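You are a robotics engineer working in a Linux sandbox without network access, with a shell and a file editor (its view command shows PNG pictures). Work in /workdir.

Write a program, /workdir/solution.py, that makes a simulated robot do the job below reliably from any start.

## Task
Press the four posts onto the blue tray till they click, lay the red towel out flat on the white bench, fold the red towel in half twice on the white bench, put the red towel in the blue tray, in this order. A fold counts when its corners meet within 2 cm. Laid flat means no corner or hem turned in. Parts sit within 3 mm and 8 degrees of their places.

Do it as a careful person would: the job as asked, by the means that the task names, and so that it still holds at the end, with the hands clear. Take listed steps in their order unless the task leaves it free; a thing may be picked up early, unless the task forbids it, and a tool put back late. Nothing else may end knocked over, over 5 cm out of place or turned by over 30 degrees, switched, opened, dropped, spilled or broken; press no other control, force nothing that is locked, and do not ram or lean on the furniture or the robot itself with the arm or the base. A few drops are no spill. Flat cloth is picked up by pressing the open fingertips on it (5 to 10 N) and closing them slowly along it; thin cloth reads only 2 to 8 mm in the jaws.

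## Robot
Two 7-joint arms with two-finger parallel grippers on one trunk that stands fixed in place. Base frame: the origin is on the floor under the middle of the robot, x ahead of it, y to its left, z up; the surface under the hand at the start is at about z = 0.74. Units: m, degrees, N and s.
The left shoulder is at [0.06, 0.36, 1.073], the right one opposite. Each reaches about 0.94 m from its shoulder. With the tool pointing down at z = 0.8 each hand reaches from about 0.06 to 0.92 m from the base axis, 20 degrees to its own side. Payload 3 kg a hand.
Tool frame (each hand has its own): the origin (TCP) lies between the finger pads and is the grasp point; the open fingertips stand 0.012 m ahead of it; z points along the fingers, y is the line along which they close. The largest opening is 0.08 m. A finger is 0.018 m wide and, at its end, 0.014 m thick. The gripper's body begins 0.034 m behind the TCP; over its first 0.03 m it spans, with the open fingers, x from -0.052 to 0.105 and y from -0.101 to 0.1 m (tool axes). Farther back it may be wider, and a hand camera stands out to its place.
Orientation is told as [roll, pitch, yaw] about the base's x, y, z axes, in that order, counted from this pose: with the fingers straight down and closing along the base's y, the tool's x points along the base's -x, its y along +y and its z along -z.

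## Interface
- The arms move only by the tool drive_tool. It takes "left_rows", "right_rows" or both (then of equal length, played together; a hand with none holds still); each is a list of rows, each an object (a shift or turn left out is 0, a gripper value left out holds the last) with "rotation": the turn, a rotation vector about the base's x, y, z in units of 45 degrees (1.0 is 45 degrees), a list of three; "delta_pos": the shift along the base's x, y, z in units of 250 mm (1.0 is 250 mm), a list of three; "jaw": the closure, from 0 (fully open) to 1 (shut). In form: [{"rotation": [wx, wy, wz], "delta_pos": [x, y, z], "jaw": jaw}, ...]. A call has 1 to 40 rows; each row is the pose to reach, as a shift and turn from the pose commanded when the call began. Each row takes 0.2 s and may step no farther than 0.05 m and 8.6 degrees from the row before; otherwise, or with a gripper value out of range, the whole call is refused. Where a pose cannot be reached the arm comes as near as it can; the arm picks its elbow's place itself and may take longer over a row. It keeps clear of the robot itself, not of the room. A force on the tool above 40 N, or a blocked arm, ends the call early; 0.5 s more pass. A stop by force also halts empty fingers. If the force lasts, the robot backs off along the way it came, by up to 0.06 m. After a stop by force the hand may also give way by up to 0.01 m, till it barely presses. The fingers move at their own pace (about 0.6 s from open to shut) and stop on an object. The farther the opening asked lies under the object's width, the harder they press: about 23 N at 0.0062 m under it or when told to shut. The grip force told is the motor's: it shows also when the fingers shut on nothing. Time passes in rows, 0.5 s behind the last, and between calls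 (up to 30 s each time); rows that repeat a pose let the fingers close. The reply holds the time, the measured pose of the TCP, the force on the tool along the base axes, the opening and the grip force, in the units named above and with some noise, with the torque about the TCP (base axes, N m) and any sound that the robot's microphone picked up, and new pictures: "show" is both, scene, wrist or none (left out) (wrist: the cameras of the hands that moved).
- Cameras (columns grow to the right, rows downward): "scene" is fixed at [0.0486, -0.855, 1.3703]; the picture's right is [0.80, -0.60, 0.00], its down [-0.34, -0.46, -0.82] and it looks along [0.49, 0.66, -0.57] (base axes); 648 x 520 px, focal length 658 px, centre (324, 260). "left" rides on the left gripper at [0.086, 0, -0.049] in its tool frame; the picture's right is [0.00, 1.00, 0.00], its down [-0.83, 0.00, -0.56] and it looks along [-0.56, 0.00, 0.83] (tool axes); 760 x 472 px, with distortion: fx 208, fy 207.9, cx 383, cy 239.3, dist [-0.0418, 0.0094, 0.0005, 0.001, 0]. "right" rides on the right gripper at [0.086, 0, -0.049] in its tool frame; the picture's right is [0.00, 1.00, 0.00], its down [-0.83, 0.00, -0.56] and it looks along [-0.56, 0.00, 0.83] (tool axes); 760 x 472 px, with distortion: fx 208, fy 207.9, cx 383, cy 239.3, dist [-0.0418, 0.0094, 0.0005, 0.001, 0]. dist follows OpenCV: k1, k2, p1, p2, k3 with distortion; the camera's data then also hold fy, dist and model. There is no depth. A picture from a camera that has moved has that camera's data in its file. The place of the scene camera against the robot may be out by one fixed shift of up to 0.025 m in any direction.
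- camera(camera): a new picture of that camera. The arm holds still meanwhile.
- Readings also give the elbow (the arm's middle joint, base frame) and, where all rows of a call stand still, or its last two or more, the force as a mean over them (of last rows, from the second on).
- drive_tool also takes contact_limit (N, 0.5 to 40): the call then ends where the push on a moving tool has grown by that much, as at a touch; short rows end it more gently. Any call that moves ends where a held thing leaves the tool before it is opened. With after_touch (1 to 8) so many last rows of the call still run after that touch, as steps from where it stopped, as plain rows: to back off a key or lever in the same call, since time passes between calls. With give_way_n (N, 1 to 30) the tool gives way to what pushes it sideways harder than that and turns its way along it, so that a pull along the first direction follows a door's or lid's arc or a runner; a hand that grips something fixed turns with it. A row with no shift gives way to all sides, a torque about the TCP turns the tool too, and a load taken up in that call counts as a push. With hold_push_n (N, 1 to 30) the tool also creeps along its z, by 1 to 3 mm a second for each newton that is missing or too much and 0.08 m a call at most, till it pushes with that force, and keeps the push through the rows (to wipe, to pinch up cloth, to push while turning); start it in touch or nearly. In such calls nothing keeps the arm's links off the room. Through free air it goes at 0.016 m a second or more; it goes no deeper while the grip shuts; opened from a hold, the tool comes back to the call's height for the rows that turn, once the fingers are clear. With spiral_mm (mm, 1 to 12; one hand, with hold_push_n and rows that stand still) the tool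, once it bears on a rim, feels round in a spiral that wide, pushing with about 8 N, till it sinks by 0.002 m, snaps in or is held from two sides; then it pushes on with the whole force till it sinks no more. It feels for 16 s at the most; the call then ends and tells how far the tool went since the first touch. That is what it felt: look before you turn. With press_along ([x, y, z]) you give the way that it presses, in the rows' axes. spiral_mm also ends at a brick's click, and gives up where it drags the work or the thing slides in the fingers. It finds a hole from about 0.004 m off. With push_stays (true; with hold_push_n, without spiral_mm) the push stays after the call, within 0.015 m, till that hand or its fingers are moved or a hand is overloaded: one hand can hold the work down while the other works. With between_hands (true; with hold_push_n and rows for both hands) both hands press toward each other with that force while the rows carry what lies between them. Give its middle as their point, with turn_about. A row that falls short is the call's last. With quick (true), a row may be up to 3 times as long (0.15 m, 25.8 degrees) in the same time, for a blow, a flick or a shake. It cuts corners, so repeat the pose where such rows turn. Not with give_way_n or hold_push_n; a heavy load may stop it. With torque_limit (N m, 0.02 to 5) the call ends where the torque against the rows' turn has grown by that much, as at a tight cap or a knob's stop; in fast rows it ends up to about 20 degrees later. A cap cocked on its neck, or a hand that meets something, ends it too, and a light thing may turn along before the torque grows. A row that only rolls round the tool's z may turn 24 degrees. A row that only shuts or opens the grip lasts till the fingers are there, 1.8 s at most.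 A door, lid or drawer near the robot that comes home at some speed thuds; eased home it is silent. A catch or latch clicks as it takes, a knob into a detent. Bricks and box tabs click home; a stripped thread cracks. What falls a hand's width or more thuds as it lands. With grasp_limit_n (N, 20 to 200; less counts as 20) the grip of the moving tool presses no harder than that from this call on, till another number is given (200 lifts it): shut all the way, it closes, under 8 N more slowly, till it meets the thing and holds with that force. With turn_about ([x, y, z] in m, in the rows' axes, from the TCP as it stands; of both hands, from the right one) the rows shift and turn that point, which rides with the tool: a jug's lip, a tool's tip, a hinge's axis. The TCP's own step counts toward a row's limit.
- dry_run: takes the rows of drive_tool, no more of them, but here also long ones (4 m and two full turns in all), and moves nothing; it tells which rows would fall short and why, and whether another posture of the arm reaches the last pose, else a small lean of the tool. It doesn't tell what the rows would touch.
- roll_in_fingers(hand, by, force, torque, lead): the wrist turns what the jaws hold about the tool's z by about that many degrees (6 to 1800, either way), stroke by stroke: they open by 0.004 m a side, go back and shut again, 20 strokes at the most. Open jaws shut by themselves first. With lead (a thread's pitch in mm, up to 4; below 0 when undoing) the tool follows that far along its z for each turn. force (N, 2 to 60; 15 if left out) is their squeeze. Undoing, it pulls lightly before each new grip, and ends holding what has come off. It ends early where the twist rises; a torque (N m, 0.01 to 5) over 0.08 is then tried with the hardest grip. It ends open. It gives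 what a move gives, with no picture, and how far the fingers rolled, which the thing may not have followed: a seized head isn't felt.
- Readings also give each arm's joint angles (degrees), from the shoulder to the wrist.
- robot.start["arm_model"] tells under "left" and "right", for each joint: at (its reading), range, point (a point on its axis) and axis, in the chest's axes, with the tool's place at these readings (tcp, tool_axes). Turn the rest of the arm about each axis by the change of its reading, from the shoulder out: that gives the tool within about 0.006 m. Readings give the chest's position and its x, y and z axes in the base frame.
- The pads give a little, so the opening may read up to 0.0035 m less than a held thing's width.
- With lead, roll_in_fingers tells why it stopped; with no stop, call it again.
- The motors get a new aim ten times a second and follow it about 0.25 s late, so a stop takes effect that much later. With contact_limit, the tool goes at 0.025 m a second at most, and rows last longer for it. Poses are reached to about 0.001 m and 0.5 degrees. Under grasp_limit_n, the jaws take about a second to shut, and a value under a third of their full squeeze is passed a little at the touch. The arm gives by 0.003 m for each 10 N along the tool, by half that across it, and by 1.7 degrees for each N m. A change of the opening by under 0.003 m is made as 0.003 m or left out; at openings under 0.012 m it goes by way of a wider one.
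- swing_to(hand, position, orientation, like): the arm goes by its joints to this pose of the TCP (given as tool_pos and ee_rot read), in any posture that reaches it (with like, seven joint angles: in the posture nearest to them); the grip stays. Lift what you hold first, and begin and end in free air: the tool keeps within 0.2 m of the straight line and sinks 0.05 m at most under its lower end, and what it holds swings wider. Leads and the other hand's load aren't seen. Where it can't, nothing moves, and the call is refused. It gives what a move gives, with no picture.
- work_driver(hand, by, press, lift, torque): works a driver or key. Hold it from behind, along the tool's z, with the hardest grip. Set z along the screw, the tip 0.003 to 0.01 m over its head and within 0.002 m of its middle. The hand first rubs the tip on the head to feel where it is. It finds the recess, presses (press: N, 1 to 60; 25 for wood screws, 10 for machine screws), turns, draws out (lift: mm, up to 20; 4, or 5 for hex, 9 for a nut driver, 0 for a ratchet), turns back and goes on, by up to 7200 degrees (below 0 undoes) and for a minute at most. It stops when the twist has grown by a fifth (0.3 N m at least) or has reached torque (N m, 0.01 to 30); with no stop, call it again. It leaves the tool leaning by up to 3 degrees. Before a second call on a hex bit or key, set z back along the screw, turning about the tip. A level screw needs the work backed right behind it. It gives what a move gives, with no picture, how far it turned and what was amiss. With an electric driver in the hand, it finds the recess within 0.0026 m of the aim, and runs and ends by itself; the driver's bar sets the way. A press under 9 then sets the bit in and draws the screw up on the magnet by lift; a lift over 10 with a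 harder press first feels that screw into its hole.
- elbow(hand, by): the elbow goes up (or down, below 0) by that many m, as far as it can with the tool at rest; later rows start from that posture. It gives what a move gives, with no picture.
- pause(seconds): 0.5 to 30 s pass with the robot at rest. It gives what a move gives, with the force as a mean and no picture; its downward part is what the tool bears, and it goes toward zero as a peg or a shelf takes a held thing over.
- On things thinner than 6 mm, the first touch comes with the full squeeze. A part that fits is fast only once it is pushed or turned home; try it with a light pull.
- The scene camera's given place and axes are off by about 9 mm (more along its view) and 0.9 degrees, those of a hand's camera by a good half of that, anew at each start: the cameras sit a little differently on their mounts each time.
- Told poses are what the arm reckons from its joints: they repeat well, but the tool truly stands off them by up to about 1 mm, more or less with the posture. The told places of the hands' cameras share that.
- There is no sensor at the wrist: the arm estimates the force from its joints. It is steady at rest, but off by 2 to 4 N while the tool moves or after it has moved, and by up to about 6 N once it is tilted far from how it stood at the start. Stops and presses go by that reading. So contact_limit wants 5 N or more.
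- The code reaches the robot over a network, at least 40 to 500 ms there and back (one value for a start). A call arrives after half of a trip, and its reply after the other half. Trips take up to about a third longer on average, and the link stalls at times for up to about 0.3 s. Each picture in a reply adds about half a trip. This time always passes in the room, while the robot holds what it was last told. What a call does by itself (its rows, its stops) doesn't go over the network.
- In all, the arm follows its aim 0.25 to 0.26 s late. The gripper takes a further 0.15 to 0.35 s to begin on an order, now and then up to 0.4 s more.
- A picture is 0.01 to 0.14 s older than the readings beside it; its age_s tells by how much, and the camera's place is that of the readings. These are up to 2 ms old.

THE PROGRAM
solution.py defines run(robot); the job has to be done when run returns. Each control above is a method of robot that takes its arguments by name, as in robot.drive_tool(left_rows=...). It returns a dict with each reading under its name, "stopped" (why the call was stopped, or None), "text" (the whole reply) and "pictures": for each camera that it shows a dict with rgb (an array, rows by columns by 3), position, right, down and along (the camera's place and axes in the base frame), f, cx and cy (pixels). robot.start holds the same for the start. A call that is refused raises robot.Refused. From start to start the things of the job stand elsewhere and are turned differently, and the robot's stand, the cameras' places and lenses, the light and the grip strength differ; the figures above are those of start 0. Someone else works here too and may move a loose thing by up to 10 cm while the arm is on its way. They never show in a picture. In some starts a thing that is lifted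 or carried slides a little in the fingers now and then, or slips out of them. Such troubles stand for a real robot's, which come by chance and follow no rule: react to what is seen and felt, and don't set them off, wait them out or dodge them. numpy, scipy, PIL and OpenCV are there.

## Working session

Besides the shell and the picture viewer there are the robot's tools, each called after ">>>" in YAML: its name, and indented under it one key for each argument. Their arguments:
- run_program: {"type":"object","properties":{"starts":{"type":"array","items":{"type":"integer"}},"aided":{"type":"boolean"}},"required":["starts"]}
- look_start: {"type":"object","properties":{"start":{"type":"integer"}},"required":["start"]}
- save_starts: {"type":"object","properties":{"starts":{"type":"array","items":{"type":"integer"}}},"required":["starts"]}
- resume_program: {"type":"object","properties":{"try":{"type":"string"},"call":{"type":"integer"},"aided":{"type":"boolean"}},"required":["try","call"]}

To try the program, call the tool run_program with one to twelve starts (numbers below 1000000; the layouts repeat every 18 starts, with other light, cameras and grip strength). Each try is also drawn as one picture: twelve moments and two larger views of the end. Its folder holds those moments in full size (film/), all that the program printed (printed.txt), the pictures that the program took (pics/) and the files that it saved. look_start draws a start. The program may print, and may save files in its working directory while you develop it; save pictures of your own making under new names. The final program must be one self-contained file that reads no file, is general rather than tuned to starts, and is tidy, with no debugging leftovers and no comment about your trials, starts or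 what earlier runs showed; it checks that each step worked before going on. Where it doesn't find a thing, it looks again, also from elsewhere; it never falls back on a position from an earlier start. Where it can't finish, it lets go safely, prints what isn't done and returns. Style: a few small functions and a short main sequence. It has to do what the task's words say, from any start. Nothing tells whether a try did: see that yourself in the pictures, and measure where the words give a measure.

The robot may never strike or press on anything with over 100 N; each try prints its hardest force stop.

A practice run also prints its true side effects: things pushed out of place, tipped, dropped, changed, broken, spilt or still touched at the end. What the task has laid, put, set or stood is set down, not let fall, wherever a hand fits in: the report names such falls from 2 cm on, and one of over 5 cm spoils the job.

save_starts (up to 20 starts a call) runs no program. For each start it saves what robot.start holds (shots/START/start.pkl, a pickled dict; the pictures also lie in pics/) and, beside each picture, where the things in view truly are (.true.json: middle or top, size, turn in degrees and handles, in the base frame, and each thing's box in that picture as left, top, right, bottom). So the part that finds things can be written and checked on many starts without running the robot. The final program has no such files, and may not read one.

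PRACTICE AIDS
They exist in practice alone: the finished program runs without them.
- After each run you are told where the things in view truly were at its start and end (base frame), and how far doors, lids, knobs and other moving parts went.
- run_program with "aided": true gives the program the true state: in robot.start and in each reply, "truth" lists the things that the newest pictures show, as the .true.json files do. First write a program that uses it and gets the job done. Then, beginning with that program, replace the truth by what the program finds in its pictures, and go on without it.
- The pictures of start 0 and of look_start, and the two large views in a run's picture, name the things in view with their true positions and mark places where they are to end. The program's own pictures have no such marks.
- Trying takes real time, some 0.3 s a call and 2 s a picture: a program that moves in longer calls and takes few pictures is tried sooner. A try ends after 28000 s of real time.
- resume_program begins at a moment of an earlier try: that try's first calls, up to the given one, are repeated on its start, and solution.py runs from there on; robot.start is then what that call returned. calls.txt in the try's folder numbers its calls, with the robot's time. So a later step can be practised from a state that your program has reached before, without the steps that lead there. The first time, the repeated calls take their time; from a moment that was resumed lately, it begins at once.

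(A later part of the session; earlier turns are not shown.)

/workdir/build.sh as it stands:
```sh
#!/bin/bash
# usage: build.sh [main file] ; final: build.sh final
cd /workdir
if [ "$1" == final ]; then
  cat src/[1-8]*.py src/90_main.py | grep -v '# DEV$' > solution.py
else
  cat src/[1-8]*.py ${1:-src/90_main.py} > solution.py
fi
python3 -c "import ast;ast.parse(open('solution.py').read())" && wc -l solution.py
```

```bash
cd /workdir && sed -n 288,335p src/10_core.py; cat dev/xb.sh; cat dev/lg.sh; cat dev/x10.py
```

```text
        self.robot, self.readings = robot, dict(robot.start)
        self.left, self.right = Arm(self, 'left'), Arm(self, 'right')
        self.tray = self.leaflet = self.heap = self.front = self.end = None
        self.loose, self.fitted = [], []

    def call(self, control, **arguments):
        if time.time() - T0 > LIMIT[0]: raise TimeoutError('real time is up')  # DEV
        reply = getattr(self.robot, control)(**arguments)
        self.readings.update(reply)
        if reply.get('stopped') or 'hold_push_n' in arguments:
            self.left.aim = self.right.aim = None
        if control != 'camera':  # DEV
            for arm in (self.left, self.right):  # DEV
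                if f'{arm.name}_rows' in arguments or arguments.get('hand') == arm.name: log('  t', reply['time_s'], arm.name, arm.pose, 'F', arm.read('ft_force'), 'w', arm.read('grip_width'), arm.read('grip_force'), 'q', arm.read('joint angles').round())  # DEV
            extra = [l for l in reply['text'].split('\n') if not l.startswith(('left', 'right', 'chest', 'time_s'))]  # DEV
            if extra: log('     ', extra)  # DEV
        return reply

    def drive(self, ways, speed=.22, opening=None, ease=0, **options):
        """Move one arm or both through their waypoints, eased over so many rows; stops early where a call is stopped."""
        arms = list(ways)
        paths = densify(np.array([[arm.pose, *ways[arm]] for arm in arms], float), speed * .2, 24 if options.get('quick') else 8)
        while True:
            turned = np.abs(paths[:, :40 - ease, 3] - [[arm.pose[3]] for arm in arms]).max(0)
            count = max(1, np.cumprod(turned < 160).sum())
            rows = {}
            for arm, path in zip(arms, paths[:, :count]):
                place, axes = arm.origin
                padded = np.vstack([*[arm.pose] * ease, path, *[path[-1]] * ease])
                path = np.mean([padded[lag:lag + count + ease] for lag in range(ease + 1)], 0)
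                turns = Rotation.from_matrix(tool_axes(path) @ axes.T).as_rotvec(degrees=True) / 45
                shifts = (path[:, :3] - place) / .25
                jaw = {} if opening is None else {'jaw': float(1 - opening / MAX_OPENING)}
                rows[f'{arm.name}_rows'] = [{'delta_pos': s.tolist(), 'rotation': t.tolist(), **jaw}
                                            for s, t in zip(shifts, turns)]
                arm.yaw, arm.aim = (arm.pose[3] + path[-1, 3]) / 2, None if arm.aim is None else path[-1]
            reply = self.call('drive_tool', **rows, **options)
            for arm in arms:
                arm.yaw = arm.pose[3]
            paths = paths[:, count:]
            if reply['stopped'] or not paths.shape[1]:
                return reply
            if any(np.linalg.norm(path[0, :3] - arm.pose[:3]) > .049 for arm, path in zip(arms, paths)):
                return {**reply, 'stopped': 'the arm fell short'}

    def pins(self):
        return self.tray[:2] + PINS @ spin(self.tray[2]).T

cd /workdir; printf '%s\n' "$@" > dev/queue; cat src/90_main.py dev/x_base.py dev/x10.py > /tmp/m.py; ./build.sh /tmp/m.py
d=$(ls -d /workdir/runs/* | tail -1); echo $d; grep -E "${1:-TOWEL|PINCH|HOLD|SHIFT|Error|line |VARIANT|REFUSED|NEAR}" $d/log.txt | sed 's/, / /g; s/0\././g' | cut -c1-${2:-220}
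def experiment(robot):
    cell = setup(robot); f, k = pop(); f(cell, **k)
def mid(cell):
    cell.call('camera', camera='scene'); towel_truth(cell); return cell.mid
def rest(cell):
    put_in_tray(cell, *spread_and_fold(cell, mid(cell))); scene(cell, 'end')
def unroll(cell, arms, way, back=.038, **k):
    roots = {a: np.array([*a.pose[:2], PINCH_Z, *a.pose[3:]]) for a in arms}
    cell.drive({a: [a.pose, a.pose, a.pose] for a in arms}, opening=.02)
    cell.drive({a: [raised(a.pose, .04)] for a in arms}, speed=.1)
    for a in arms: a.look()
    towel_truth(cell, 'opened')
    stroke(cell, {a: (r - [*(back * heading(way)), 0, 0, 0], way) for a, r in roots.items()}, **k)
    for a in arms: a.look()
    towel_truth(cell, 'unrolled')
def u1(cell, **k):
    LIMIT[0] = 420
    unroll(cell, [cell.right, cell.left], 90, **k)
    Hold.sweep_out = lambda h: unroll(cell, list(h.grips), h.stations[-1, 3], **k)
    t = look_at_towel(cell, cell.mid, .35)
    fold_towel(cell, t, HALF, 0, [0] if 0 else [180])
def s1(cell, moves, d=.35, fold=None):
    LIMIT[0] = 480
    t = look_at_towel(cell, mid(cell), d); lie = box_round(t.rim)[3]
    for dx, dy, turn in moves:
        m = box_round(t.rim)[0]; l0 = lie
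        t, lie = shift_towel(cell, t, lie, m + [dx, dy], lie + turn); log('SLID got', box_round(t.rim)[0] - m, lie - l0, t.area)
    if fold: fold_towel(cell, t, HALF, lie, (0, 180))
def f12(cell):
    LIMIT[0] = 600
    t = look_at_towel(cell, mid(cell)); t, crease = fold_towel(cell, t, TOWEL, 90); log('STAGE fold1')
    fold_towel(cell, t, HALF, crease + 90, [0, 180]); log('STAGE fold2')
def inch(cell, spot, shift, force=5, wide=.06):
    d, g = unit(shift), np.linalg.norm(shift); way = bearing(d)
    pinch = Pinch((0, 0), (0, 0), wide, [(turn, tilt, abs(tilt) / 25) for turn in (-90, 90) for tilt in (0, -15, 15)])
    holds = [Hold(cell, {arm: (Corner(spot, way, 0, 1), pinch)}, way) for arm in (cell.left, cell.right)]
    hold = min((h for h in holds if h.plan([h.start + [*shift, .003, 0]])), key=lambda h: h.cost)
    hold.hover(); arm, = hold.plans; pose = hold.plans[arm][2][1]
    arm.move([raised(pose, .03), raised(pose, .006)], speed=.1, opening=wide)
    push = pressing(arm, force)
    rows = [(0, 0)] * 5 + [(p / 2, p) for p in (.33, .66, 1, 1)] + [(1 - p / 2, p) for p in (.66, .33, 0, 0)]
    cell.call('drive_tool', **{f'{arm.name}_rows': [{'jaw': float(1 - (wide - c * g) / .08), 'delta_pos': [*(m * shift / .25).tolist(), 0.]} for m, c in rows]}, **push)
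    lift_off(cell, [arm]); arm.look(); log('INCH', spot, shift); return towel_truth(cell, 'inched')
def i1(cell):
    LIMIT[0] = 330
    c = scene(cell, 'before')
    c = inch(cell, c[3, :2] + [-.05, -.02], np.array([.015, .0]))
    c = inch(cell, c[2, :2] + [.018, -.05], np.array([0, .015]))
    c = inch(cell, c[2, :2] + [.018, -.05], np.array([0, -.015]))
    c = inch(cell, c[3, :2] + [-.04, -.04], np.array([.01, .01]))
def t1(cell, moves):
    LIMIT[0] = time.time() - T0 + 250
    c = scene(cell, 'before'); arms = {cell.left: 1, cell.right: -1}
    for back, inset, apart, force in moves:
        spots = {cell.left: c[0, :2] + [-inset, -back], cell.right: c[1, :2] + [inset, -back]}
        P = {a: np.array([*spots[a], PINCH_Z, *a.pose[3:]]) for a in arms}
        cell.drive({a: [raised(p, .04)] * 3 + [raised(p, .007)] for a, p in P.items()}, speed=.12, opening=0)
        for a in arms: a.set_jaws([0] * 7, **pressing(a, force))
        cell.drive({a: [a.pose + [s * apart, 0, 0, 0, 0]] * 2 for a, s in arms.items()}, speed=.02)
        scene(cell, 'drawn')
        lift_off(cell, arms)
        for a in arms: a.look()
        c = towel_truth(cell, 'free')
def hang(cell, towel, size, kinds, drag=(.11, .04), closed=None, finals=None, sweep=.025, only=None, lead=None, shift=0):
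    corners = towel.as_rectangle(size, .04); half = size[1] / 2
    places = []
    for a, b in (corners[1:3], [corners[3], corners[0]]):
        out = bearing(b.tip - a.tip) - 90
        kind = kinds[0] if closed is None or heading(out) @ heading(closed) > 0 else kinds[1]
        places.append((Corner((a.tip + b.tip) / 2, out, .013, 1), kind))
    d = half; steps = [(d + .115, d + .025), (d + .015, d - .015), (.66 * d, .68 * d), (.34 * d, .4 * d), (.14 * d, .2 * d), (.01, .02), (0, .006)] if d > .2 else [(.28, .195), (.21, .165), (.15, .13), (.105, .095), (.065, .06), (.03, .03), (0, .008)]
    options = []
    for right, left in (places, places[::-1]):
        across = 90 + wrap(bearing(left[0].tip - right[0].tip) - 90)
        for side in (90, -90):
            if abs(across - 90) < 125 and (only is None or heading(across + side) @ heading(only) > .5):
                hold = Hold(cell, {a: (c._replace(tip=c.tip - shift * heading(across + side)), p) for a, (c, p) in ((cell.right, right), (cell.left, left))}, across + side)
                for final in finals or (across,):
                    cost, end = handiest_end(hold, final + side, np.array([half, size[0]]), steps)
                    options.append((cost + ((across - 90) / 120) ** 2, end, hold))
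    hold = None
    for _, end, h in sorted(options, key=lambda o: o[0]):
        st = course(h.start, end, steps)
        fwd = lambda d, z: h.start + [*(d * heading(h.start[3])), z, 0]
        st[1:7] = [fwd(.45 * half, .4 * half), fwd(.8 * half, .6 * half), *np.linspace(fwd(.8 * half, half + .02), st[6], 4)]
        if h.plan(st): hold = h; break
    if closed is None or lead is None: log('TAKEN', hold.take())
    else:
        hold.hover(); A = max(hold.plans, key=lambda a: heading(hold.corners[a].outward) @ heading(closed)); B = A.other
        grips = {a: hold.aim(a) for a in (A, B)}; hold.work_jaws(grips, [1])
        A.move([raised(grips[A], .03), raised(grips[A], .006)], speed=.1); hold.shut(A); A.move([raised(A.pose, lead)], speed=.06)
        B.look(); scene(cell, 'ridge')
        B.move([raised(grips[B], .03), raised(grips[B], .006)], speed=.1); hold.shut(B); B.move([raised(B.pose, .03)], speed=.06)
        log('PINCH', np.array([a.read('grip_width') for a in (A, B)])); hold.settle_grips()
    scene(cell, 'taken')
    hold.follow(hold.stations[:7], .16); scene(cell, 'hung')
    cell.call('pause', seconds=1); cell.drive({a: carried(a, g, hold.start, hold.stations[7:]) for a, g in hold.grips.items()}, speed=.7, quick=True); scene(cell, 'laid')
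    ahead = np.r_[heading(hold.stations[-1, 3]), 0, 0, 0]
    cell.drive({a: [a.pose] * 4 + [raised(a.pose + sweep * ahead, .003), raised(a.pose + sweep * ahead, .04), above(a.pose)] for a in hold.grips}, speed=.1, opening=.02)
    for a in hold.grips: a.look()
    t = look_at_towel(cell, hold.stations[-1, :2] - half / 2 * ahead[:2], .3)
    return t, hold.stations[-1, 3]
def PB(opening=.04, inset=.016): return Pinch((-inset, 0), (-inset, 0), opening, [(t, tilt, abs(tilt) / 40) for t in (0, 180) for tilt in (0, -12, 12, -24)])
def PC(opening=.04, flap=.034): return Pinch((opening / 2 - flap, 0), (-flap, 0), opening, [(t, tilt, abs(tilt) / 40) for t in (90, -90) for tilt in (0, -12, 12, -24)])
def h12(cell, k1=(PB(),), k2=(PB(.05), PC()), two=True, **k):
    LIMIT[0] = time.time() - T0 + 560
    t = look_at_towel(cell, mid(cell)); t, crease = hang(cell, t, TOWEL, k1, **k); log('STAGE fold1')
    if two: hang(cell, t, HALF, k2, closed=crease); log('STAGE fold2')
def land(cell, variants, way=90.9, tilt=(24, -8), up=(.15, .2)):
    LIMIT[0] = time.time() - T0 + 500
    P0 = {a: a.pose for a in (cell.left, cell.right)}; h0 = cell.left.pose[2] - PINCH_Z
    at = lambda a, d, h: P0[a] + [*(d * heading(way)), h - h0, 0, (h / h0 - 1) * (tilt[0] if a.side > 0 else -tilt[1])]
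    for v in variants:
        rows = {}
        for a in P0:
            path = np.array([at(a, d, h) for d, h in v]); place, axes = a.origin
            turns = Rotation.from_matrix(tool_axes(path) @ axes.T).as_rotvec(degrees=True) / 45
            rows[f'{a.name}_rows'] = [{'delta_pos': s.tolist(), 'rotation': t.tolist()} for s, t in zip((path[:, :3] - place) / .25, turns)]
        cell.call('drive_tool', **rows, quick=True); scene(cell, 'laid')
        if v is not variants[-1]:
            cell.drive({a: [at(a, *up), at(a, 0, h0)] for a in P0}, speed=.14, ease=5); cell.call('pause', seconds=1.5); scene(cell, 'hung')
FAST = [(.1, .235), (.2, .17), (.28, .1), (.33, .05), (.355, .02), (.365, .006), (.365, .006)]
BRUSH = [(.04, .25), (.085, .235), (.13, .22), (.175, .2), (.21, .17), (.24, .135), (.27, .1), (.3, .065), (.335, .03), (.365, .006), (.365, .006)]
SLOW = [(.365 * p, .275 - .269 * p) for p in np.linspace(0, 1, 18)[1:]]

def h2(cell, k2, closed=91, free=False, **k):
    LIMIT[0] = time.time() - T0 + 400
    if free:
        ahead = np.r_[heading(closed), 0, 0, 0]; sweep = .025
        cell.drive({a: [a.pose] * 4 + [raised(a.pose + sweep * ahead, .003), raised(a.pose + sweep * ahead, .04), above(a.pose)] for a in (cell.left, cell.right)}, speed=.1, opening=.02)
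    t = look_at_towel(cell, mid(cell), .33); hang(cell, t, HALF, k2, closed=closed, **k); log('STAGE fold2')
F2 = [(.1, .16), (.175, .119), (.23, .07), (.265, .035), (.28, .02), (.29, .006), (.29, .006)]
B2 = [(.045, .18), (.09, .165), (.135, .15), (.18, .125), (.22, .095), (.255, .06), (.285, .03), (.31, .008), (.31, .008)]
L2 = [(.1, .165), (.2, .13), (.27, .08), (.3, .04), (.31, .008), (.31, .008)]
B3 = [(.045, .17), (.08, .14), (.11, .13), (.14, .125), (.17, .12), (.2, .11), (.225, .095), (.25, .075), (.275, .05), (.295, .025), (.31, .008), (.31, .008)]
B4 = [(.045, .17), (.08, .14), (.1, .12), (.12, .1), (.15, .09), (.18, .08), (.21, .07), (.24, .06), (.27, .045), (.295, .025), (.31, .008), (.31, .008)]
B5 = [(.045, .17), (.08, .14), (.11, .12), (.13, .1), (.15, .08), (.17, .09), (.19, .11), (.21, .12), (.23, .1), (.25, .075), (.275, .05), (.295, .025), (.31, .008), (.31, .008)]
B6 = [(.045, .17), (.08, .14), (.11, .11), (.14, .07), (.17, .03), (.19, .015), (.19, .015), (.19, .015), (.31, .015), (.31, .015), (.32, .008), (.32, .008)]
def rolled(cell, legs, way=.5):
    LIMIT[0] = time.time() - T0 + 500
    P0 = {a: a.pose for a in (cell.left, cell.right)}; h0 = cell.left.pose[2] - PINCH_Z
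    for tag, v in legs:
        rows = {}
        for a in P0:
            place, axes = a.pose[:3], tool_axes(a.pose, a.read('ee_rot')[0]); r = []
            for d, h, roll in v:
                R = Rotation.from_rotvec(np.r_[heading(way + 90), 0] * roll, degrees=True).as_matrix() @ tool_axes(P0[a])
                r.append({'delta_pos': ((P0[a][:3] + [*(d * heading(way)), h - h0] - place) / .25).tolist(), 'rotation': (Rotation.from_matrix(R @ axes.T).as_rotvec(degrees=True) / 45).tolist()})
            rows[f'{a.name}_rows'] = r
        cell.call('drive_tool', **rows, quick=True); scene(cell, tag)
def ramp(*w, n=4):
    return [tuple(p) for a, b in zip(w, w[1:]) for p in np.linspace(a, b, n + 1)[1:]] + [w[-1]] * 3
LAY = lambda x, s, r: [(x + s * d, h, s * r * k) for d, h, k in [(.05, .17, 1), (.1, .135, 1), (.145, .1, 1), (.18, .07, 1), (.21, .045, .8), (.235, .025, .55), (.25, .012, .4), (.25, .012, .4)]]
R1 = [('hung', ramp((0, .204, 0), (-.02, .19, 50), n=6)), ('laid', LAY(-.02, 1, 50)),
      ('hung', ramp((.23, .012, 20), (.2, .15, 0), (.3, .2, 0), n=5)), ('laid', LAY(.3, -1, 0)),
      ('hung', ramp((.05, .012, 0), (.1, .15, 0), (.32, .19, -55), n=6)), ('laid', LAY(.32, -1, 55))]
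R2 = [('a', [(.03, .18, 0), (.06, .155, 0)]), ('b', [(.08, .14, 0)]), ('c', [(.1, .125, 0)]), ('d', [(.12, .11, 0)]), ('e', [(.15, .09, 0)]), ('f', [(.18, .07, 0)]), ('g', [(.21, .05, 0), (.25, .045, 0)]),
      ('hung', ramp((.25, .045, 0), (.25, .15, 0), (.3, .2, 0), n=4)), ('laid', LAY(.3, -1, 0))]
DOWN = lambda x: [(x + d, h, 0) for d, h in [(.06, .165), (.11, .13), (.15, .095), (.18, .06), (.2, .03), (.215, .012)]]
R3 = [('back', ramp((0, .197, 0), (-.06, .195, 0), n=3)), ('a', DOWN(-.06)), ('b', [(.165, .002, 0), (.175, 0, 0)]), ('c', [(.19, -.001, 0), (.205, -.001, 0), (.22, -.001, 0)]),
      ('d', [(.24, .002, 10), (.26, .004, 22)]), ('e', [(.27, .03, 10), (.27, .05, 0)]), ('f', [(.29, .03, 0), (.31, .006, 0)])]
```

```bash
cd /workdir && for d in runs/06[6-9]* runs/07*; do echo $d; grep -E "TOWEL|PINCH" $d/log.txt | sed 's/, / /g; s/0\././g' | cut -c1-230; done
```

```text
runs/066_start1
   2 TOWEL  [[.762 .512 .747] [.416 .498 .745] [.423 -.009 .749] [.772 .007 .741]] .97 .752 {}
   5 TOWEL seen [[.762 .512 .747] [.416 .498 .745] [.423 -.009 .749] [.772 .007 .741]] .97 .752 {}
  74 PINCH ['right' 'left'] [.0025 .0029]
  76 TOWEL taken [[.77 .492 .747] [.418 .487 .745] [.421 .009 .746] [.775 .022 .741]] .92 .764 {}
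 101 TOWEL hung [[.747 -.027 .777] [.4 -.048 .773] [.394 -.058 .772] [.744 -.045 .782]] .06 1.033 {'03': 18 '12': 12}
 125 TOWEL laid [[.746 .075 .741] [.406 .084 .741] [.388 .062 .745] [.739 .074 .744]] .49 .764 {'03': 7 '12': 28}
 145 TOWEL seen [[.746 .075 .741] [.406 .084 .741] [.388 .062 .745] [.739 .074 .744]] .5 .754 {'03': 7 '12': 28}
 206 PINCH ['right' 'left'] [.0029 .0058]
 208 TOWEL taken [[.733 .08 .741] [.424 .086 .741] [.404 .064 .746] [.73 .084 .743]] .46 .766 {'03': 5 '12': 30}
 237 TOWEL hung [[.552 .12 .741] [.453 .111 .741] [.412 -.015 .807] [.448 .01 .797]] .15 .952 {'01': 99 '23': 44}
 266 TOWEL laid [[.621 .105 .741] [.49 .132 .741] [.541 -.002 .743] [.612 -.014 .744]] .29 .775 {'23': 72}
 284 TOWEL seen [[.621 .105 .741] [.49 .132 .741] [.542 .0 .744] [.612 -.014 .744]] .3 .775 {'23': 71}
runs/067_start1
  88 TOWEL laid [[.746 .078 .741] [.39 .075 .741] [.388 .069 .747] [.741 .08 .743]] .49 .766 {'03': 5 '12': 6}
 113 TOWEL hung [[.752 -.044 .774] [.399 -.054 .771] [.394 -.065 .772] [.746 -.047 .781]] .06 1.032 {'03': 7 '12': 12}
 122 TOWEL laid [[.745 .078 .741] [.388 .077 .743] [.385 .073 .747] [.739 .079 .744]] .49 .767 {'03': 6 '12': 5}
 149 TOWEL hung [[.752 -.04 .774] [.4 -.051 .771] [.395 -.061 .771] [.746 -.049 .781]] .06 1.032 {'03': 11 '12': 11}
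 163 TOWEL laid [[.746 .077 .741] [.389 .076 .743] [.386 .073 .747] [.74 .078 .743]] .49 .766 {'03': 6 '12': 4}
 187 TOWEL hung [[.753 -.039 .775] [.4 -.051 .771] [.396 -.061 .772] [.747 -.048 .781]] .06 1.033 {'03': 11 '12': 11}
 200 TOWEL laid [[.745 .079 .741] [.388 .079 .743] [.384 .076 .747] [.739 .077 .743]] .49 .766 {'03': 6 '12': 5}
 230 TOWEL hung [[.754 -.034 .776] [.402 -.05 .771] [.397 -.06 .771] [.748 -.044 .782]] .06 1.034 {'03': 12 '12': 11}
 252 TOWEL laid [[.744 .079 .741] [.387 .081 .743] [.383 .076 .746] [.738 .077 .742]] .49 .767 {'03': 6 '12': 6}
runs/068_start1
  28 TOWEL  [[.746 .078 .741] [.39 .075 .742] [.388 .069 .748] [.741 .08 .743]] .5 .755 {'03': 5 '12': 6}
  39 TOWEL seen [[.746 .078 .741] [.39 .075 .742] [.388 .069 .748] [.741 .08 .743]] .5 .755 {'03': 5 '12': 6}
 134 PINCH ['right' 'left'] [.0036 .0058]
 136 TOWEL taken [[.735 .084 .741] [.405 .08 .742] [.403 .075 .745] [.726 .085 .744]] .44 .778 {'03': 9 '12': 5}
 179 TOWEL hung [[.431 -.015 .802] [.403 -.003 .815] [.391 -.017 .821] [.446 -.006 .824]] .13 .969 {'01': 30 '02': 40 '03': 17 '12': 18 '13': 43 '23': 56}
 214 TOWEL laid [[.607 -.029 .746] [.574 .025 .741] [.544 -.015 .744] [.647 -.018 .743]] .26 .779 {'01': 63 '02': 65 '03': 41 '12': 50 '13': 85}
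 246 TOWEL seen [[.621 -.031 .744] [.589 .021 .741] [.563 -.02 .746] [.655 -.022 .741]] .28 .77 {'01': 61 '02': 59 '03': 35 '12': 49 '13': 79 '23': 92}
runs/069_start1
  30 TOWEL  [[.746 .078 .741] [.39 .075 .742] [.388 .069 .748] [.741 .08 .743]] .5 .755 {'03': 5 '12': 6}
  42 TOWEL seen [[.746 .078 .741] [.39 .075 .742] [.388 .069 .748] [.741 .08 .743]] .5 .755 {'03': 5 '12': 6}
  98 TOWEL ridge [[.741 .108 .741] [.396 .104 .742] [.393 .1 .748] [.737 .111 .743]] .44 .807 {'03': 5 '12': 5}
 146 PINCH [.004 .004]
 148 TOWEL taken [[.711 .086 .741] [.425 .085 .742] [.423 .08 .747] [.707 .09 .743]] .39 .807 {'03': 6 '12': 5}
 184 TOWEL hung [[.417 .003 .788] [.424 -.001 .799] [.416 -.007 .799] [.451 .006 .802]] .06 .974 {'01': 8 '02': 10 '03': 34 '12': 10 '13': 28 '23': 37}
 207 TOWEL laid [[.577 -.002 .742] [.586 -.005 .744] [.581 -.008 .749] [.61 -.004 .741]] .22 .783 {'01': 9 '02': 7 '03': 33 '12': 6 '13': 24 '23': 29}
 232 TOWEL seen [[.584 .001 .744] [.593 -.002 .744] [.594 -.005 .751] [.616 -.002 .741]] .27 .763 {'01': 9 '02': 12 '03': 32 '12': 3 '13': 23 '23': 22}
runs/070_start1
 188 TOWEL laid [[.597 .003 .742] [.601 -.002 .744] [.597 -.006 .747] [.637 .002 .741]] .23 .785 {'01': 6 '02': 9 '03': 40 '12': 6 '13': 36 '23': 41}
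 229 TOWEL hung [[.412 .001 .789] [.416 -.003 .799] [.409 -.007 .8] [.439 .005 .804]] .06 .973 {'01': 6 '02': 9 '03': 27 '12': 8 '13': 24 '23': 32}
 246 TOWEL laid [[.61 .004 .744] [.623 -.001 .744] [.617 -.003 .75] [.672 .005 .741]] .21 .787 {'01': 14 '02': 10 '03': 62 '12': 6 '13': 49 '23': 56}
 279 TOWEL hung [[.415 .0 .789] [.419 -.004 .801] [.411 -.007 .799] [.437 .009 .805]] .06 .974 {'01': 6 '02': 8 '03': 24 '12': 9 '13': 22 '23': 31}
 298 TOWEL laid [[.579 -.003 .741] [.59 -.006 .743] [.584 -.008 .748] [.61 -.001 .741]] .22 .784 {'01': 11 '02': 7 '03': 31 '12': 6 '13': 21 '23': 27}
 333 TOWEL hung [[.418 -.001 .788] [.423 -.004 .799] [.414 -.006 .797] [.431 .009 .801]] .06 .972 {'01': 6 '02': 6 '03': 16 '12': 9 '13': 15 '23': 23}
 349 TOWEL laid [[.6 -.003 .742] [.606 -.006 .743] [.602 -.007 .747] [.629 .0 .741]] .23 .785 {'01': 7 '02': 4 '03': 29 '12': 4 '13': 24 '23': 28}
runs/071_start1
  31 TOWEL laid [[.597 .0 .742] [.605 -.005 .743] [.6 -.008 .749] [.628 -.004 .741]] .23 .785 {'01': 9 '02': 9 '03': 31 '12': 6 '13': 23 '23': 28}
  77 TOWEL hung [[.416 .002 .787] [.421 -.004 .798] [.413 -.008 .799] [.44 .004 .801]] .06 .973 {'01': 8 '02': 10 '03': 24 '12': 9 '13': 21 '23': 30}
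 100 TOWEL laid [[.6 -.002 .742] [.61 -.006 .743] [.603 -.008 .748] [.646 .001 .749]] .23 .786 {'01': 11 '02': 7 '03': 46 '12': 7 '13': 37 '23': 44}
 163 TOWEL hung [[.415 .001 .788] [.42 -.004 .798] [.41 -.007 .799] [.443 .007 .803]] .06 .973 {'01': 7 '02': 9 '03': 29 '12': 10 '13': 25 '23': 36}
 195 TOWEL laid [[.597 -.001 .742] [.606 -.006 .743] [.601 -.008 .749] [.631 .0 .741]] .23 .785 {'01': 10 '02': 8 '03': 34 '12': 5 '13': 26 '23': 31}
 252 TOWEL hung [[.416 .0 .789] [.42 -.005 .799] [.411 -.008 .8] [.442 .004 .803]] .06 .974 {'01': 6 '02': 9 '03': 26 '12': 9 '13': 24 '23': 33}
 288 TOWEL laid [[.608 -.001 .742] [.619 -.006 .743] [.614 -.008 .748] [.653 .004 .741]] .23 .786 {'01': 12 '02': 9 '03': 45 '12': 5 '13': 35 '23': 41}
runs/072_start1
  21 TOWEL hung [[.378 .001 .786] [.383 -.002 .799] [.378 -.007 .801] [.404 .008 .792]] .09 .957 {'01': 6 '02': 8 '03': 27 '12': 7 '13': 23 '23': 30}
  34 TOWEL laid [[.476 .0 .744] [.489 -.003 .745] [.486 -.007 .751] [.528 .0 .742]] .18 .842 {'01': 13 '02': 12 '03': 52 '12': 5 '13': 39 '23': 43}
runs/073_start1
   9 TOWEL a [[.471 .004 .744] [.477 -.001 .755] [.468 -.007 .756] [.498 .005 .758]] .06 .929 {'01': 8 '02': 11 '03': 27 '12': 11 '13': 22 '23': 32}
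  14 TOWEL b [[.489 .003 .741] [.491 -.001 .743] [.483 -.006 .741] [.512 .009 .745]] .08 .913 {'01': 4 '02': 11 '03': 24 '12': 9 '13': 23 '23': 33}
  19 TOWEL c [[.489 .004 .741] [.489 -.002 .743] [.479 -.006 .744] [.53 .01 .742]] .11 .899 {'01': 6 '02': 14 '03': 41 '12': 11 '13': 43 '23': 53}
  26 TOWEL d [[.49 .004 .741] [.49 -.001 .743] [.48 -.005 .746] [.535 .008 .741]] .13 .884 {'01': 5 '02': 13 '03': 45 '12': 11 '13': 46 '23': 57}
  34 TOWEL e [[.491 .004 .741] [.492 -.001 .742] [.482 -.005 .748] [.531 .008 .741]] .16 .865 {'01': 5 '02': 13 '03': 40 '12': 11 '13': 40 '23': 51}
  42 TOWEL f [[.499 .002 .741] [.499 -.003 .742] [.49 -.006 .748] [.536 .006 .741]] .19 .844 {'01': 5 '02': 12 '03': 37 '12': 9 '13': 38 '23': 48}
  50 TOWEL g [[.553 .001 .742] [.554 -.004 .744] [.549 -.007 .749] [.584 -.001 .742]] .21 .819 {'01': 5 '02': 9 '03': 31 '12': 6 '13': 30 '23': 36}
  68 TOWEL hung [[.711 .005 .79] [.717 .0 .8] [.71 -.005 .801] [.744 .006 .802]] .07 .974 {'01': 8 '02': 10 '03': 33 '12': 9 '13': 28 '23': 36}
  82 TOWEL laid [[.632 -.001 .741] [.613 -.005 .742] [.611 -.008 .741] [.629 .002 .743]] .23 .786 {'01': 19 '02': 22 '03': 4 '12': 4 '13': 17 '23': 21}
runs/074_start1
  24 TOWEL  [[.746 .078 .741] [.39 .075 .742] [.388 .069 .748] [.741 .08 .743]] .5 .755 {'03': 5 '12': 6}
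  35 TOWEL seen [[.746 .078 .741] [.39 .075 .742] [.388 .069 .748] [.741 .08 .743]] .5 .755 {'03': 5 '12': 6}
  88 TOWEL ridge [[.74 .114 .741] [.393 .104 .743] [.39 .1 .748] [.735 .117 .743]] .44 .804 {'03': 6 '12': 5}
 125 PINCH [.0036 .0036]
 127 TOWEL taken [[.718 .099 .741] [.415 .09 .742] [.419 .084 .747] [.707 .1 .744]] .4 .805 {'03': 11 '12': 7}
 161 TOWEL hung [[.435 .013 .774] [.431 .009 .784] [.424 -.003 .791] [.44 .012 .792]] .06 .966 {'01': 6 '02': 19 '03': 5 '12': 14 '13': 9 '23': 22}
 182 TOWEL laid [[.553 .013 .744] [.559 .007 .744] [.563 -.002 .748] [.585 .008 .741]] .24 .783 {'01': 8 '02': 18 '03': 32 '12': 10 '13': 26 '23': 24}
 202 TOWEL seen [[.552 .014 .745] [.557 .007 .745] [.565 -.002 .751] [.584 .008 .741]] .27 .77 {'01': 9 '02': 21 '03': 33 '12': 12 '13': 27 '23': 21}
runs/075_start1
 140 TOWEL back [[.375 .013 .774] [.371 .009 .785] [.364 -.003 .791] [.379 .013 .792]] .06 .966 {'01': 6 '02': 19 '03': 4 '12': 14 '13': 9 '23': 22}
 152 TOWEL a [[.433 .017 .745] [.436 .01 .745] [.44 -.001 .75] [.474 .009 .741]] .24 .784 {'01': 8 '02': 19 '03': 42 '12': 12 '13': 38 '23': 35}
 159 TOWEL b [[.447 .019 .745] [.45 .012 .745] [.455 .0 .748] [.485 .01 .741]] .24 .778 {'01': 8 '02': 21 '03': 39 '12': 13 '13': 35 '23': 32}
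 165 TOWEL c [[.491 .02 .745] [.494 .013 .745] [.5 .001 .748] [.53 .011 .741]] .24 .777 {'01': 8 '02': 21 '03': 40 '12': 13 '13': 36 '23': 32}
 178 TOWEL d [[.527 .018 .745] [.53 .011 .745] [.536 .0 .75] [.564 .009 .741]] .24 .777 {'01': 8 '02': 20 '03': 38 '12': 13 '13': 34 '23': 29}
 192 TOWEL e [[.554 .018 .745] [.557 .011 .745] [.564 .0 .75] [.591 .009 .741]] .22 .818 {'01': 8 '02': 21 '03': 38 '12': 13 '13': 34 '23': 28}
 198 TOWEL f [[.579 .017 .745] [.582 .01 .745] [.59 .0 .749] [.616 .009 .741]] .25 .778 {'01': 8 '02': 20 '03': 38 '12': 13 '13': 34 '23': 28}
```

```bash
cd /workdir; cat dev/x_base.py; grep -E "VARIANT" runs/07[0-5]*/log.txt | cut -c1-250; grep -E "  t " runs/070*/log.txt | head -12 | sed 's/, / /g; s/0\././g' | cut -c1-200
```

```text
def truth_cell(robot, st):
    import json
    s = pickle.load(open(f'/workdir/shots/{st % 18}/start.pkl', 'rb'))
    if 'arm_model' not in robot.start:
        robot.start['arm_model'] = s['arm_model']; robot.start.setdefault('chest position', s['chest position'])
    cell = Cell(robot)
    T = {t['name']: t for c in ('scene', 'left', 'right') for t in json.load(open(f'/workdir/shots/{st % 18}/pics/000_{c}.true.json'))['things']}
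    cell.tray = np.array([*T['blue tray']['centre'][:2], T['blue tray']['yaw']])
    cell.front, cell.end = T['white bench']['top'][0] - .338, T['white bench']['top'][1] + .615
    for a in (cell.left, cell.right): a.yaw = a.read('ee_rot')[2]
    return cell
def pop():
    L = open('/workdir/dev/queue').read().split('\n'); open('/workdir/dev/queue', 'w').write('\n'.join(L[1:])); log('VARIANT', L[0]); return eval(L[0])
def run(robot):
    try: experiment(robot)
    except Exception: log(traceback.format_exc()); print('FAILED')
def setup(robot):
    cell = truth_cell(robot, 1); cell.fitted = [0, 1, 2, 3]; cell.leaflet = np.array([.825, -.185, 2])
    cell.left.mount = pickle.load(open('/workdir/runs/010_start1/p028_left.pkl', 'rb'))[2]; cell.right.mount = pickle.load(open('/workdir/runs/010_start1/p019_right.pkl', 'rb'))[2]
    return cell
runs/070_start1/log.txt: 170 VARIANT land, dict(variants=[B2, L2, F2, B2[:]], way=.5, tilt=(0,-10), up=(.2,.16))
runs/071_start1/log.txt:   7 VARIANT land, dict(variants=[B3, B4, B5, B6], way=.5, tilt=(0,-10), up=(.2,.16))
runs/072_start1/log.txt:   4 VARIANT rolled, dict(legs=R1)
runs/073_start1/log.txt:   4 VARIANT rolled, dict(legs=R2)
runs/074_start1/log.txt:  23 VARIANT h2, dict(k2=(PB(.07), PB(.06,.012)), lead=.04, only=0, shift=.003)
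runs/075_start1/log.txt: 129 VARIANT rolled, dict(legs=R3)
 186   t 413.6 left [.7413 .2356 .7651 -88.5 12.0] F [1.3 .7 -1.0] w .004 37.4 q [1.0 51.0 3.0 87.0 -19.0 46.0 -63.0]
 186   t 413.6 right [.7432 .0119 .7648 9.9 -9.5] F [-.8 -1.3 .8] w .004 37.1 q [17.0 66.0 16.0 63.0 -8.0 48.0 -63.0]
 219   t 418.4 left [.4319 .2324 .9548 -88.5 12.0] F [.4 -.4 -2.1] w .004 37.0 q [13.0 -14.0 9.0 152.0 -12.0 47.0 -58.0]
 219   t 418.4 right [.4334 .0103 .9556 9.4 .2] F [.6 -.9 .1] w .004 37.0 q [21.0 6.0 23.0 13.0 -3.0 45.0 -43.0]
 244   t 422.6 left [.7417 .235 .7641 -88.5 12.0] F [.9 -1.1 -1.8] w .004 37.0 q [11.0 52.0 2.0 86.0 -19.0 46.0 -63.0]
 244   t 422.6 right [.7436 .0113 .7651 9.6 -9.5] F [-.1 .5 .8] w .004 37.2 q [17.0 66.0 15.0 63.0 -7.0 48.0 -63.0]
 271   t 427.3 left [.4314 .2324 .9552 -88.5 12.0] F [1.3 .3 -3.1] w .004 37.4 q [14.0 -14.0 9.0 152.0 -12.0 47.0 -58.0]
 271   t 427.3 right [.4332 .0111 .9559 9.6 .4] F [-.5 -.7 .1] w .004 36.7 q [23.0 6.0 22.0 13.0 -4.0 45.0 -43.0]
 297   t 431.6 left [.7217 .2352 .763 -88.5 12.0] F [.3 -.4 .2] w .004 36.7 q [9.0 49.0 4.0 92.0 -21.0 44.0 -61.0]
 297   t 431.6 right [.7234 .0117 .7638 9.7 -9.7] F [-.6 -.2 1.9] w .004 36.6 q [16.0 62.0 16.0 71.0 -8.0 44.0 -62.0]
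 325   t 436.4 left [.4318 .2327 .9551 -88.5 12.0] F [1.0 -2.1 -.7] w .004 36.7 q [14.0 -14.0 9.0 152.0 -12.0 47.0 -58.0]
 325   t 436.4 right [.434 .0098 .9551 9.6 .1] F [.9 -.8 .8] w .004 37.1 q [21.0 6.0 23.0 13.0 -3.0 45.0 -44.0]
```

```bash
cd /workdir && cat >> dev/x10.py <<'EOF'

PRE = [(.02, .2), (.05, .2), (.09, .2), (.13, .2), (.15, .2), (.16, .2), (.16, .2), (.16, .2)]
S1 = PRE + [(.05, .18), (.16, .09), (.23, .01), (.25, .006), (.25, .006)]
S2 = PRE + [(.1, .2), (.0, .17), (.11, .08), (.18, .01), (.2, .006), (.2, .006)]
S3 = [(.0, .175), (.11, .085), (.19, .008), (.2, .006), (.2, .006)]
S4 = PRE + [(.02, .2), (.15, .14), (.22, .015), (.24, .006), (.24, .006)]
EOF
bash dev/xb.sh "land, dict(variants=[S1, S2, S3, S4], way=.5, tilt=(0,-10), up=(.13,.13))"
```

```text
1827 solution.py
```

>>> resume_program:
  try: "069_start1"
  call: 201
  aided: true

```text
start 1: the program ran to its end; ended at 443 s after 17 calls; force stops 0; side effects: drying towel is still touched; picture: runs/076_start1/film.png
truly, at the start (base frame, m): blue tray middle [0.63, -0.227, 0.755], turned 88.0 degrees; yellow post middle [0.491, 0.0, 0.75], turned -133.0 degrees; yellow post middle [0.749, 0.073, 0.75], turned 139.0 degrees; yellow post middle [0.622, 0.064, 0.75], turned -41.0 degrees; yellow post middle [0.4, -0.058, 0.75], turned 81.0 degrees; red towel middle [0.621, 0.287, 0.761], its own corners [[0.538, 0.173, 0.741], [0.605, 0.211, 0.742], [0.756, 0.262, 0.741], [0.588, 0.446, 0.741]], 24% lying open; white bench top [0.693, 0.17, 0.74], turned 90.0 degrees; towel tray top [0.63, -0.227, 0.745], turned 88.0 degrees; leaflet middle [0.914, -0.182, 0.873], turned -89.0 degrees
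truly, at the end (base frame, m): blue tray middle [0.631, -0.226, 0.755], turned 88.0 degrees; yellow post middle [0.782, -0.344, 0.784], turned -139.0 degrees; yellow post middle [0.474, -0.336, 0.784], turned 48.0 degrees; yellow post middle [0.48, -0.108, 0.784], turned 119.0 degrees; yellow post middle [0.788, -0.116, 0.784], turned 138.0 degrees; red towel middle [0.614, 0.122, 0.747], its own corners [[0.53, -0.003, 0.743], [0.537, -0.006, 0.744], [0.532, -0.005, 0.749], [0.562, 0.003, 0.741]], 22% lying open; white bench top [0.693, 0.17, 0.74], turned 90.0 degrees; towel tray top [0.631, -0.226, 0.745], turned 88.0 degrees; leaflet middle [0.914, -0.182, 0.873], turned -89.0 degrees
```

```bash
cd /workdir; bash dev/lg.sh 'TOWEL|Error|line |  t .*left'
```

```text
/workdir/runs/076_start1
  26   t 414.6 left [.6809 .2349 .7628 -88.4 11.8] F [1.7 .4 -.5] w .004 37.4 q [1.0 43.0 3.0 103.0 -22.0 39.0 -58.0]
  28 TOWEL laid [[.537 -.002 .742] [.544 -.006 .744] [.539 -.006 .75] [.563 -.006 .741]] .23 .783 {'01': 8 '02': 4 '03': 26 '12': 5 '13': 19 '23': 24}
  51   t 418.9 left [.4323 .2326 .9557 -88.5 12.0] F [.3 -1.0 -1.2] w .004 36.4 q [14.0 -14.0 9.0 152.0 -12.0 47.0 -58.0]
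  59 TOWEL hung [[.416 .0 .788] [.421 -.004 .799] [.41 -.007 .8] [.434 .004 .8]] .06 .974 {'01': 6 '02': 9 '03': 18 '12': 11 '13': 15 '23': 26}
  78   t 424.7 left [.6313 .2343 .762 -88.5 12.2] F [.1 1.1 1.0] w .004 36.6 q [11.0 38.0 2.0 114.0 -24.0 34.0 -54.0]
  79 TOWEL laid [[.488 -.004 .743] [.494 -.007 .744] [.49 -.007 .748] [.509 -.006 .741]] .23 .784 {'01': 7 '02': 4 '03': 21 '12': 4 '13': 15 '23': 19}
 100   t 428.9 left [.432 .2326 .955 -88.6 12.2] F [1.5 -1.1 -1.5] w .004 36.6 q [13.0 -14.0 9.0 152.0 -12.0 47.0 -57.0]
 109 TOWEL hung [[.417 -.001 .789] [.422 -.004 .799] [.412 -.006 .798] [.428 .006 .799]] .06 .973 {'01': 6 '02': 7 '03': 13 '12': 10 '13': 12 '23': 20}
 120   t 432.9 left [.6316 .2346 .7624 -88.6 11.7] F [3.7 -.4 1.9] w .004 37.0 q [9.0 38.0 4.0 114.0 -26.0 34.0 -54.0]
 122 TOWEL laid [[.488 -.002 .744] [.495 -.006 .747] [.491 -.006 .752] [.521 -.003 .746]] .22 .783 {'01': 8 '02': 5 '03': 33 '12': 4 '13': 26 '23': 30}
 140   t 437.2 left [.4317 .232 .9558 -88.3 12.0] F [1.4 -.6 -1.5] w .004 36.7 q [11.0 -14.0 12.0 152.0 -11.0 48.0 -58.0]
 148 TOWEL hung [[.418 -.002 .791] [.422 -.003 .799] [.412 -.006 .798] [.431 .007 .801]] .06 .973 {'01': 4 '02': 7 '03': 16 '12': 10 '13': 13 '23': 23}
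 168   t 442.9 left [.6718 .2339 .7635 -88.6 11.9] F [1.6 -.3 2.0] w .004 37.1 q [1.0 42.0 4.0 105.0 -23.0 38.0 -57.0]
 169 TOWEL laid [[.53 -.003 .743] [.537 -.006 .744] [.532 -.005 .75] [.562 .003 .741]] .22 .783 {'01': 8 '02': 3 '03': 33 '12': 5 '13': 27 '23': 31}
```

```bash
cd /workdir && cat >> dev/x10.py <<'EOF'

PRE2 = [(.02, .2), (.05, .2), (.09, .2), (.13, .2), (.17, .2), (.21, .2), (.24, .2), (.25, .2), (.25, .2), (.25, .2)]
S5 = [(.12, .2), (.22, .2), (.12, .2), (.0, .18), (.12, .1), (.19, .01), (.21, .006), (.21, .006)]
S6 = PRE2 + [(.14, .2), (.0, .18), (.12, .095), (.19, .01), (.21, .006), (.21, .006)]
S7 = PRE2 + [(.14, .195), (.01, .15), (.11, .045), (.15, .006), (.19, .006), (.19, .006)]
S8 = PRE2 + [(.22, .2), (.16, .2), (.07, .19), (-.02, .16), (.09, .06), (.15, .006), (.19, .006), (.19, .006)]
EOF
bash dev/xb.sh "land, dict(variants=[S6, S7, S8, S5], way=.5, tilt=(0,-10), up=(.13,.13))"
```

```text
1833 solution.py
```

>>> resume_program:
  try: "069_start1"
  call: 201
  aided: true

```text
start 1: the program ran to its end; ended at 446 s after 17 calls; force stops 0; side effects: drying towel is still touched; picture: runs/077_start1/film.png
truly, at the start (base frame, m): blue tray middle [0.63, -0.227, 0.755], turned 88.0 degrees; yellow post middle [0.491, 0.0, 0.75], turned -133.0 degrees; yellow post middle [0.749, 0.073, 0.75], turned 139.0 degrees; yellow post middle [0.622, 0.064, 0.75], turned -41.0 degrees; yellow post middle [0.4, -0.058, 0.75], turned 81.0 degrees; red towel middle [0.621, 0.287, 0.761], its own corners [[0.538, 0.173, 0.741], [0.605, 0.211, 0.742], [0.756, 0.262, 0.741], [0.588, 0.446, 0.741]], 24% lying open; white bench top [0.693, 0.17, 0.74], turned 90.0 degrees; towel tray top [0.63, -0.227, 0.745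], turned 88.0 degrees; leaflet middle [0.914, -0.182, 0.873], turned -89.0 degrees
truly, at the end (base frame, m): blue tray middle [0.631, -0.226, 0.755], turned 88.0 degrees; yellow post middle [0.782, -0.344, 0.784], turned -139.0 degrees; yellow post middle [0.474, -0.336, 0.784], turned 48.0 degrees; yellow post middle [0.48, -0.108, 0.784], turned 119.0 degrees; yellow post middle [0.788, -0.116, 0.784], turned 138.0 degrees; red towel middle [0.585, 0.122, 0.747], its own corners [[0.5, 0.002, 0.741], [0.508, -0.003, 0.745], [0.503, -0.004, 0.75], [0.516, 0.0, 0.741]], 23% lying open; white bench top [0.693, 0.17, 0.74], turned 90.0 degrees; towel tray top [0.631, -0.226, 0.745], turned 88.0 degrees; leaflet middle [0.914, -0.182, 0.873], turned -89.0 degrees
```

```bash
cd /workdir; bash dev/lg.sh 'TOWEL|Error|line |  t .*left'
```

```text
/workdir/runs/077_start1
  31   t 415.4 left [.6414 .2343 .7624 -88.4 11.8] F [.9 1.0 -1.4] w .004 37.4 q [12.0 39.0 2.0 112.0 -23.0 34.0 -56.0]
  33 TOWEL laid [[.496 -.002 .741] [.504 -.004 .743] [.5 -.007 .749] [.529 -.006 .742]] .23 .784 {'01': 8 '02': 6 '03': 33 '12': 5 '13': 25 '23': 29}
  58   t 419.6 left [.4316 .2328 .9558 -88.5 12.1] F [-.7 .1 -1.4] w .004 36.4 q [14.0 -14.0 8.0 152.0 -12.0 48.0 -58.0]
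  69 TOWEL hung [[.418 .0 .788] [.423 -.003 .798] [.413 -.007 .799] [.438 .005 .801]] .06 .973 {'01': 6 '02': 9 '03': 21 '12': 11 '13': 17 '23': 28}
  91   t 426.1 left [.6214 .2343 .7623 -88.7 12.3] F [-1.5 -1.0 .9] w .004 36.6 q [11.0 36.0 3.0 116.0 -26.0 33.0 -53.0]
  93 TOWEL laid [[.506 .002 .741] [.483 -.002 .743] [.48 -.004 .745] [.501 .013 .743]] .22 .784 {'01': 23 '02': 27 '03': 12 '12': 4 '13': 23 '23': 27}
 114   t 43.2 left [.432 .2323 .9548 -88.4 12.0] F [.8 .3 -1.2] w .004 37.7 q [12.0 -14.0 1.0 152.0 -12.0 47.0 -58.0]
 122 TOWEL hung [[.442 .001 .79] [.43 -.002 .798] [.42 -.005 .796] [.432 .012 .801]] .06 .972 {'01': 12 '02': 23 '03': 15 '12': 10 '13': 14 '23': 21}
 146   t 436.8 left [.6212 .2338 .7631 -88.5 12.0] F [.4 .0 .4] w .004 37.1 q [8.0 37.0 6.0 116.0 -28.0 34.0 -51.0]
 148 TOWEL laid [[.477 -.001 .741] [.485 -.005 .744] [.481 -.006 .749] [.499 -.002 .741]] .22 .782 {'01': 9 '02': 6 '03': 22 '12': 4 '13': 14 '23': 18}
 169   t 44.8 left [.4321 .233 .9546 -88.4 12.0] F [1.2 .3 -2.5] w .004 37.3 q [8.0 -14.0 14.0 152.0 -1.0 47.0 -59.0]
 179 TOWEL hung [[.436 .0 .787] [.43 -.001 .797] [.421 -.005 .795] [.433 .009 .797]] .06 .971 {'01': 6 '02': 16 '03': 9 '12': 10 '13': 10 '23': 18}
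 196   t 445.6 left [.6425 .2342 .7638 -88.5 11.7] F [1.0 -.5 4.2] w .004 36.7 q [7.0 39.0 7.0 111.0 -27.0 36.0 -53.0]
 198 TOWEL laid [[.499 .002 .741] [.508 -.003 .745] [.503 -.004 .75] [.516 .0 .741]] .23 .782 {'01': 10 '02': 7 '03': 17 '12': 5 '13': 9 '23': 14}
```

```bash
cd /workdir; cat dev/sm.py; ls runs | grep -E '^06[1-5]'; python3 dev/sm.py 065
```

```text
import sys,glob,re,ast,itertools,numpy as np
for d in sorted(glob.glob('/workdir/runs/%s_*'%sys.argv[1])):
    if len(sys.argv)>2 and d.split('start')[1] not in sys.argv[2:]: continue
    L=open(d+'/log.txt').read().split('\n'); out=[]; last=None; n=0; stage=0
    def g():
        c=last; dd=lambda i,j,k=2:int(1000*np.linalg.norm((c[i]-c[j])[:k]))
        return dd
    for l in L:
        if ' TOWEL ' in l:
            m=re.search(r'(\[\[.*\]\]) (\S+)',l); last=np.array(ast.literal_eval(m.group(1))); op=m.group(2)
            if stage==0 and 'seen' in l: out.append(op[1:])
        w=l.split()
        if 'FAULTS' in l: out.append('F%s'%w[-1])
        if 'PINCH' in l and re.search(r'0\.000\d?[,\]]|\b0\.0[,\]]|0\.0[2-7]',l): out.append('miss')
        if 'SLID' in l: out.append('sl')
        if 'STAGE' in l:
            s=w[2]
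            if s=='flat': dd=g(); out.append('\n   flat@%s %s z%s'%(w[0],[dd(0,1),dd(1,2),dd(2,3),dd(3,0)],(1000*(last[:,2]-.74)).round().astype(int).tolist())); stage=1
            elif s=='fold1': dd=g(); out.append('F1@%s %s 03:%d/%d 12:%d/%d'%(w[0],w[3],dd(0,3),dd(0,3,3),dd(1,2),dd(1,2,3))); stage=1 if w[3]=='True' else 0
            elif s in('fold2','done'): dd=g(); out.append('\n   %s@%s %s %s max3d %d'%(s,w[0],w[3],[dd(i,j) for i,j in itertools.combinations(range(4),2)],max(dd(i,j,3) for i,j in itertools.combinations(range(4),2)))); stage=0 if w[3]=='False' else 1
            else: out.append('%s@%s'%(s,w[0]))
    print(d.split('/')[-1],' '.join(out))
061_start18
061_start21
061_start22
061_start24
061_start25
061_start27
061_start28
061_start29
061_start31
061_start32
061_start33
061_start34
062_start1
063_start1
064_start1
065_start135
065_start19
065_start23
065_start26
065_start30
065_start35
065_start36
065_start43
065_start46
065_start47
065_start49
065_start50
065_start135 posts@466 .22 .26 .45 .57 .97 F1 .98 F0 
   flat@1415 [340, 505, 346, 515] z[1, 3, 6, 1] F1@1645 True 03:88/88 12:7/11 
   fold2@2080 True [24, 4, 81, 22, 92, 78] max3d 93 sl sl 
   done@2612 691.0 [27, 8, 85, 18, 86, 85] max3d 88
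065_start19 posts@364 .24 .35 .3 miss .37 miss .57 .98 F0 
   flat@1456 [349, 500, 355, 514] z[1, 4, 1, 1] F1@1652 True 03:16/22 12:10/10 
   fold2@2177 True [6, 4, 4, 10, 10, 1] max3d 19 sl sl 
   done@2647 690.4 [3, 6, 4, 8, 5, 3] max3d 16
065_start23 posts@326 .2 miss .41 miss .58 .86 .95 F2 .96 F0 
   flat@1417 [315, 496, 337, 502] z[1, 6, 1, 13] F1@1641 True 03:13/16 12:17/17 
   fold2@2011 True [24, 281, 13, 264, 18, 282] max3d 282 sl sl sl sl sl
065_start26 posts@303 .2 miss miss .37 .54 miss .97 F0 
   flat@1265 [353, 494, 346, 506] z[1, 8, 2, 1] F1@1493 True 03:13/16 12:16/17 
   fold2@1710 True [73, 82, 16, 18, 78, 84] max3d 84 sl sl 
   done@2216 554.8 [17, 33, 103, 22, 91, 101] max3d 103
065_start30 posts@274 .2 miss .31 miss .57 miss .21 .23 .32 .67 miss .96 sl .95 .95 F3 .95 F2 .97 F2 .98 F2 .98 F0 
   flat@2796 [327, 499, 332, 503] z[1, 21, 4, 13] F1@2972 True 03:27/27 12:25/25
065_start35 posts@273 .24 .48 miss .35 .37 .3 miss .3 .67 .91 F3 .92 F3 .44 .59 miss
065_start36 posts@299 .22 .34 .32 .24 .24 .24 miss .27 .35 .19 .32 .33 .65 miss .94 F3 .94 F0 
   flat@2783 [342, 482, 340, 496] z[15, 1, 1, 1] F1@2978 True 03:3/3 12:14/17
065_start43 posts@242 .25 .39 .6 .45 .58 .47 .33 .48 .58 .59 .52 .4 .59 miss
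065_start46 posts@313 .2 .4 .58 .96 F2 .97 F1 .98 F1 .98 F0 
   flat@1247 [353, 513, 337, 512] z[3, 1, 7, 16] F1@1465 True 03:3/3 12:11/11 
   fold2@1672 True [21, 17, 23, 10, 12, 21] max3d 27 sl sl 
   done@2110 633.1 [22, 18, 20, 6, 15, 17] max3d 28
065_start47 posts@326 .22 .22 .29 .36 .65 miss .26 .3 miss .59 .97 F0 
   flat@2173 [330, 504, 352, 511] z[10, 16, 6, 1] F1@2634 True 03:9/10 12:16/16 
   fold2@2930 True [12, 33, 7, 21, 16, 37] max3d 38 sl
065_start49 posts@350 .21 .39 .49 .27 miss miss miss miss .26 .32 .29 .77 .52 .26 .4 miss .67
065_start50 posts@317 .23 .38 .57 .59 miss .46 .54 .43 .54 .51 .54 .96 F2
```

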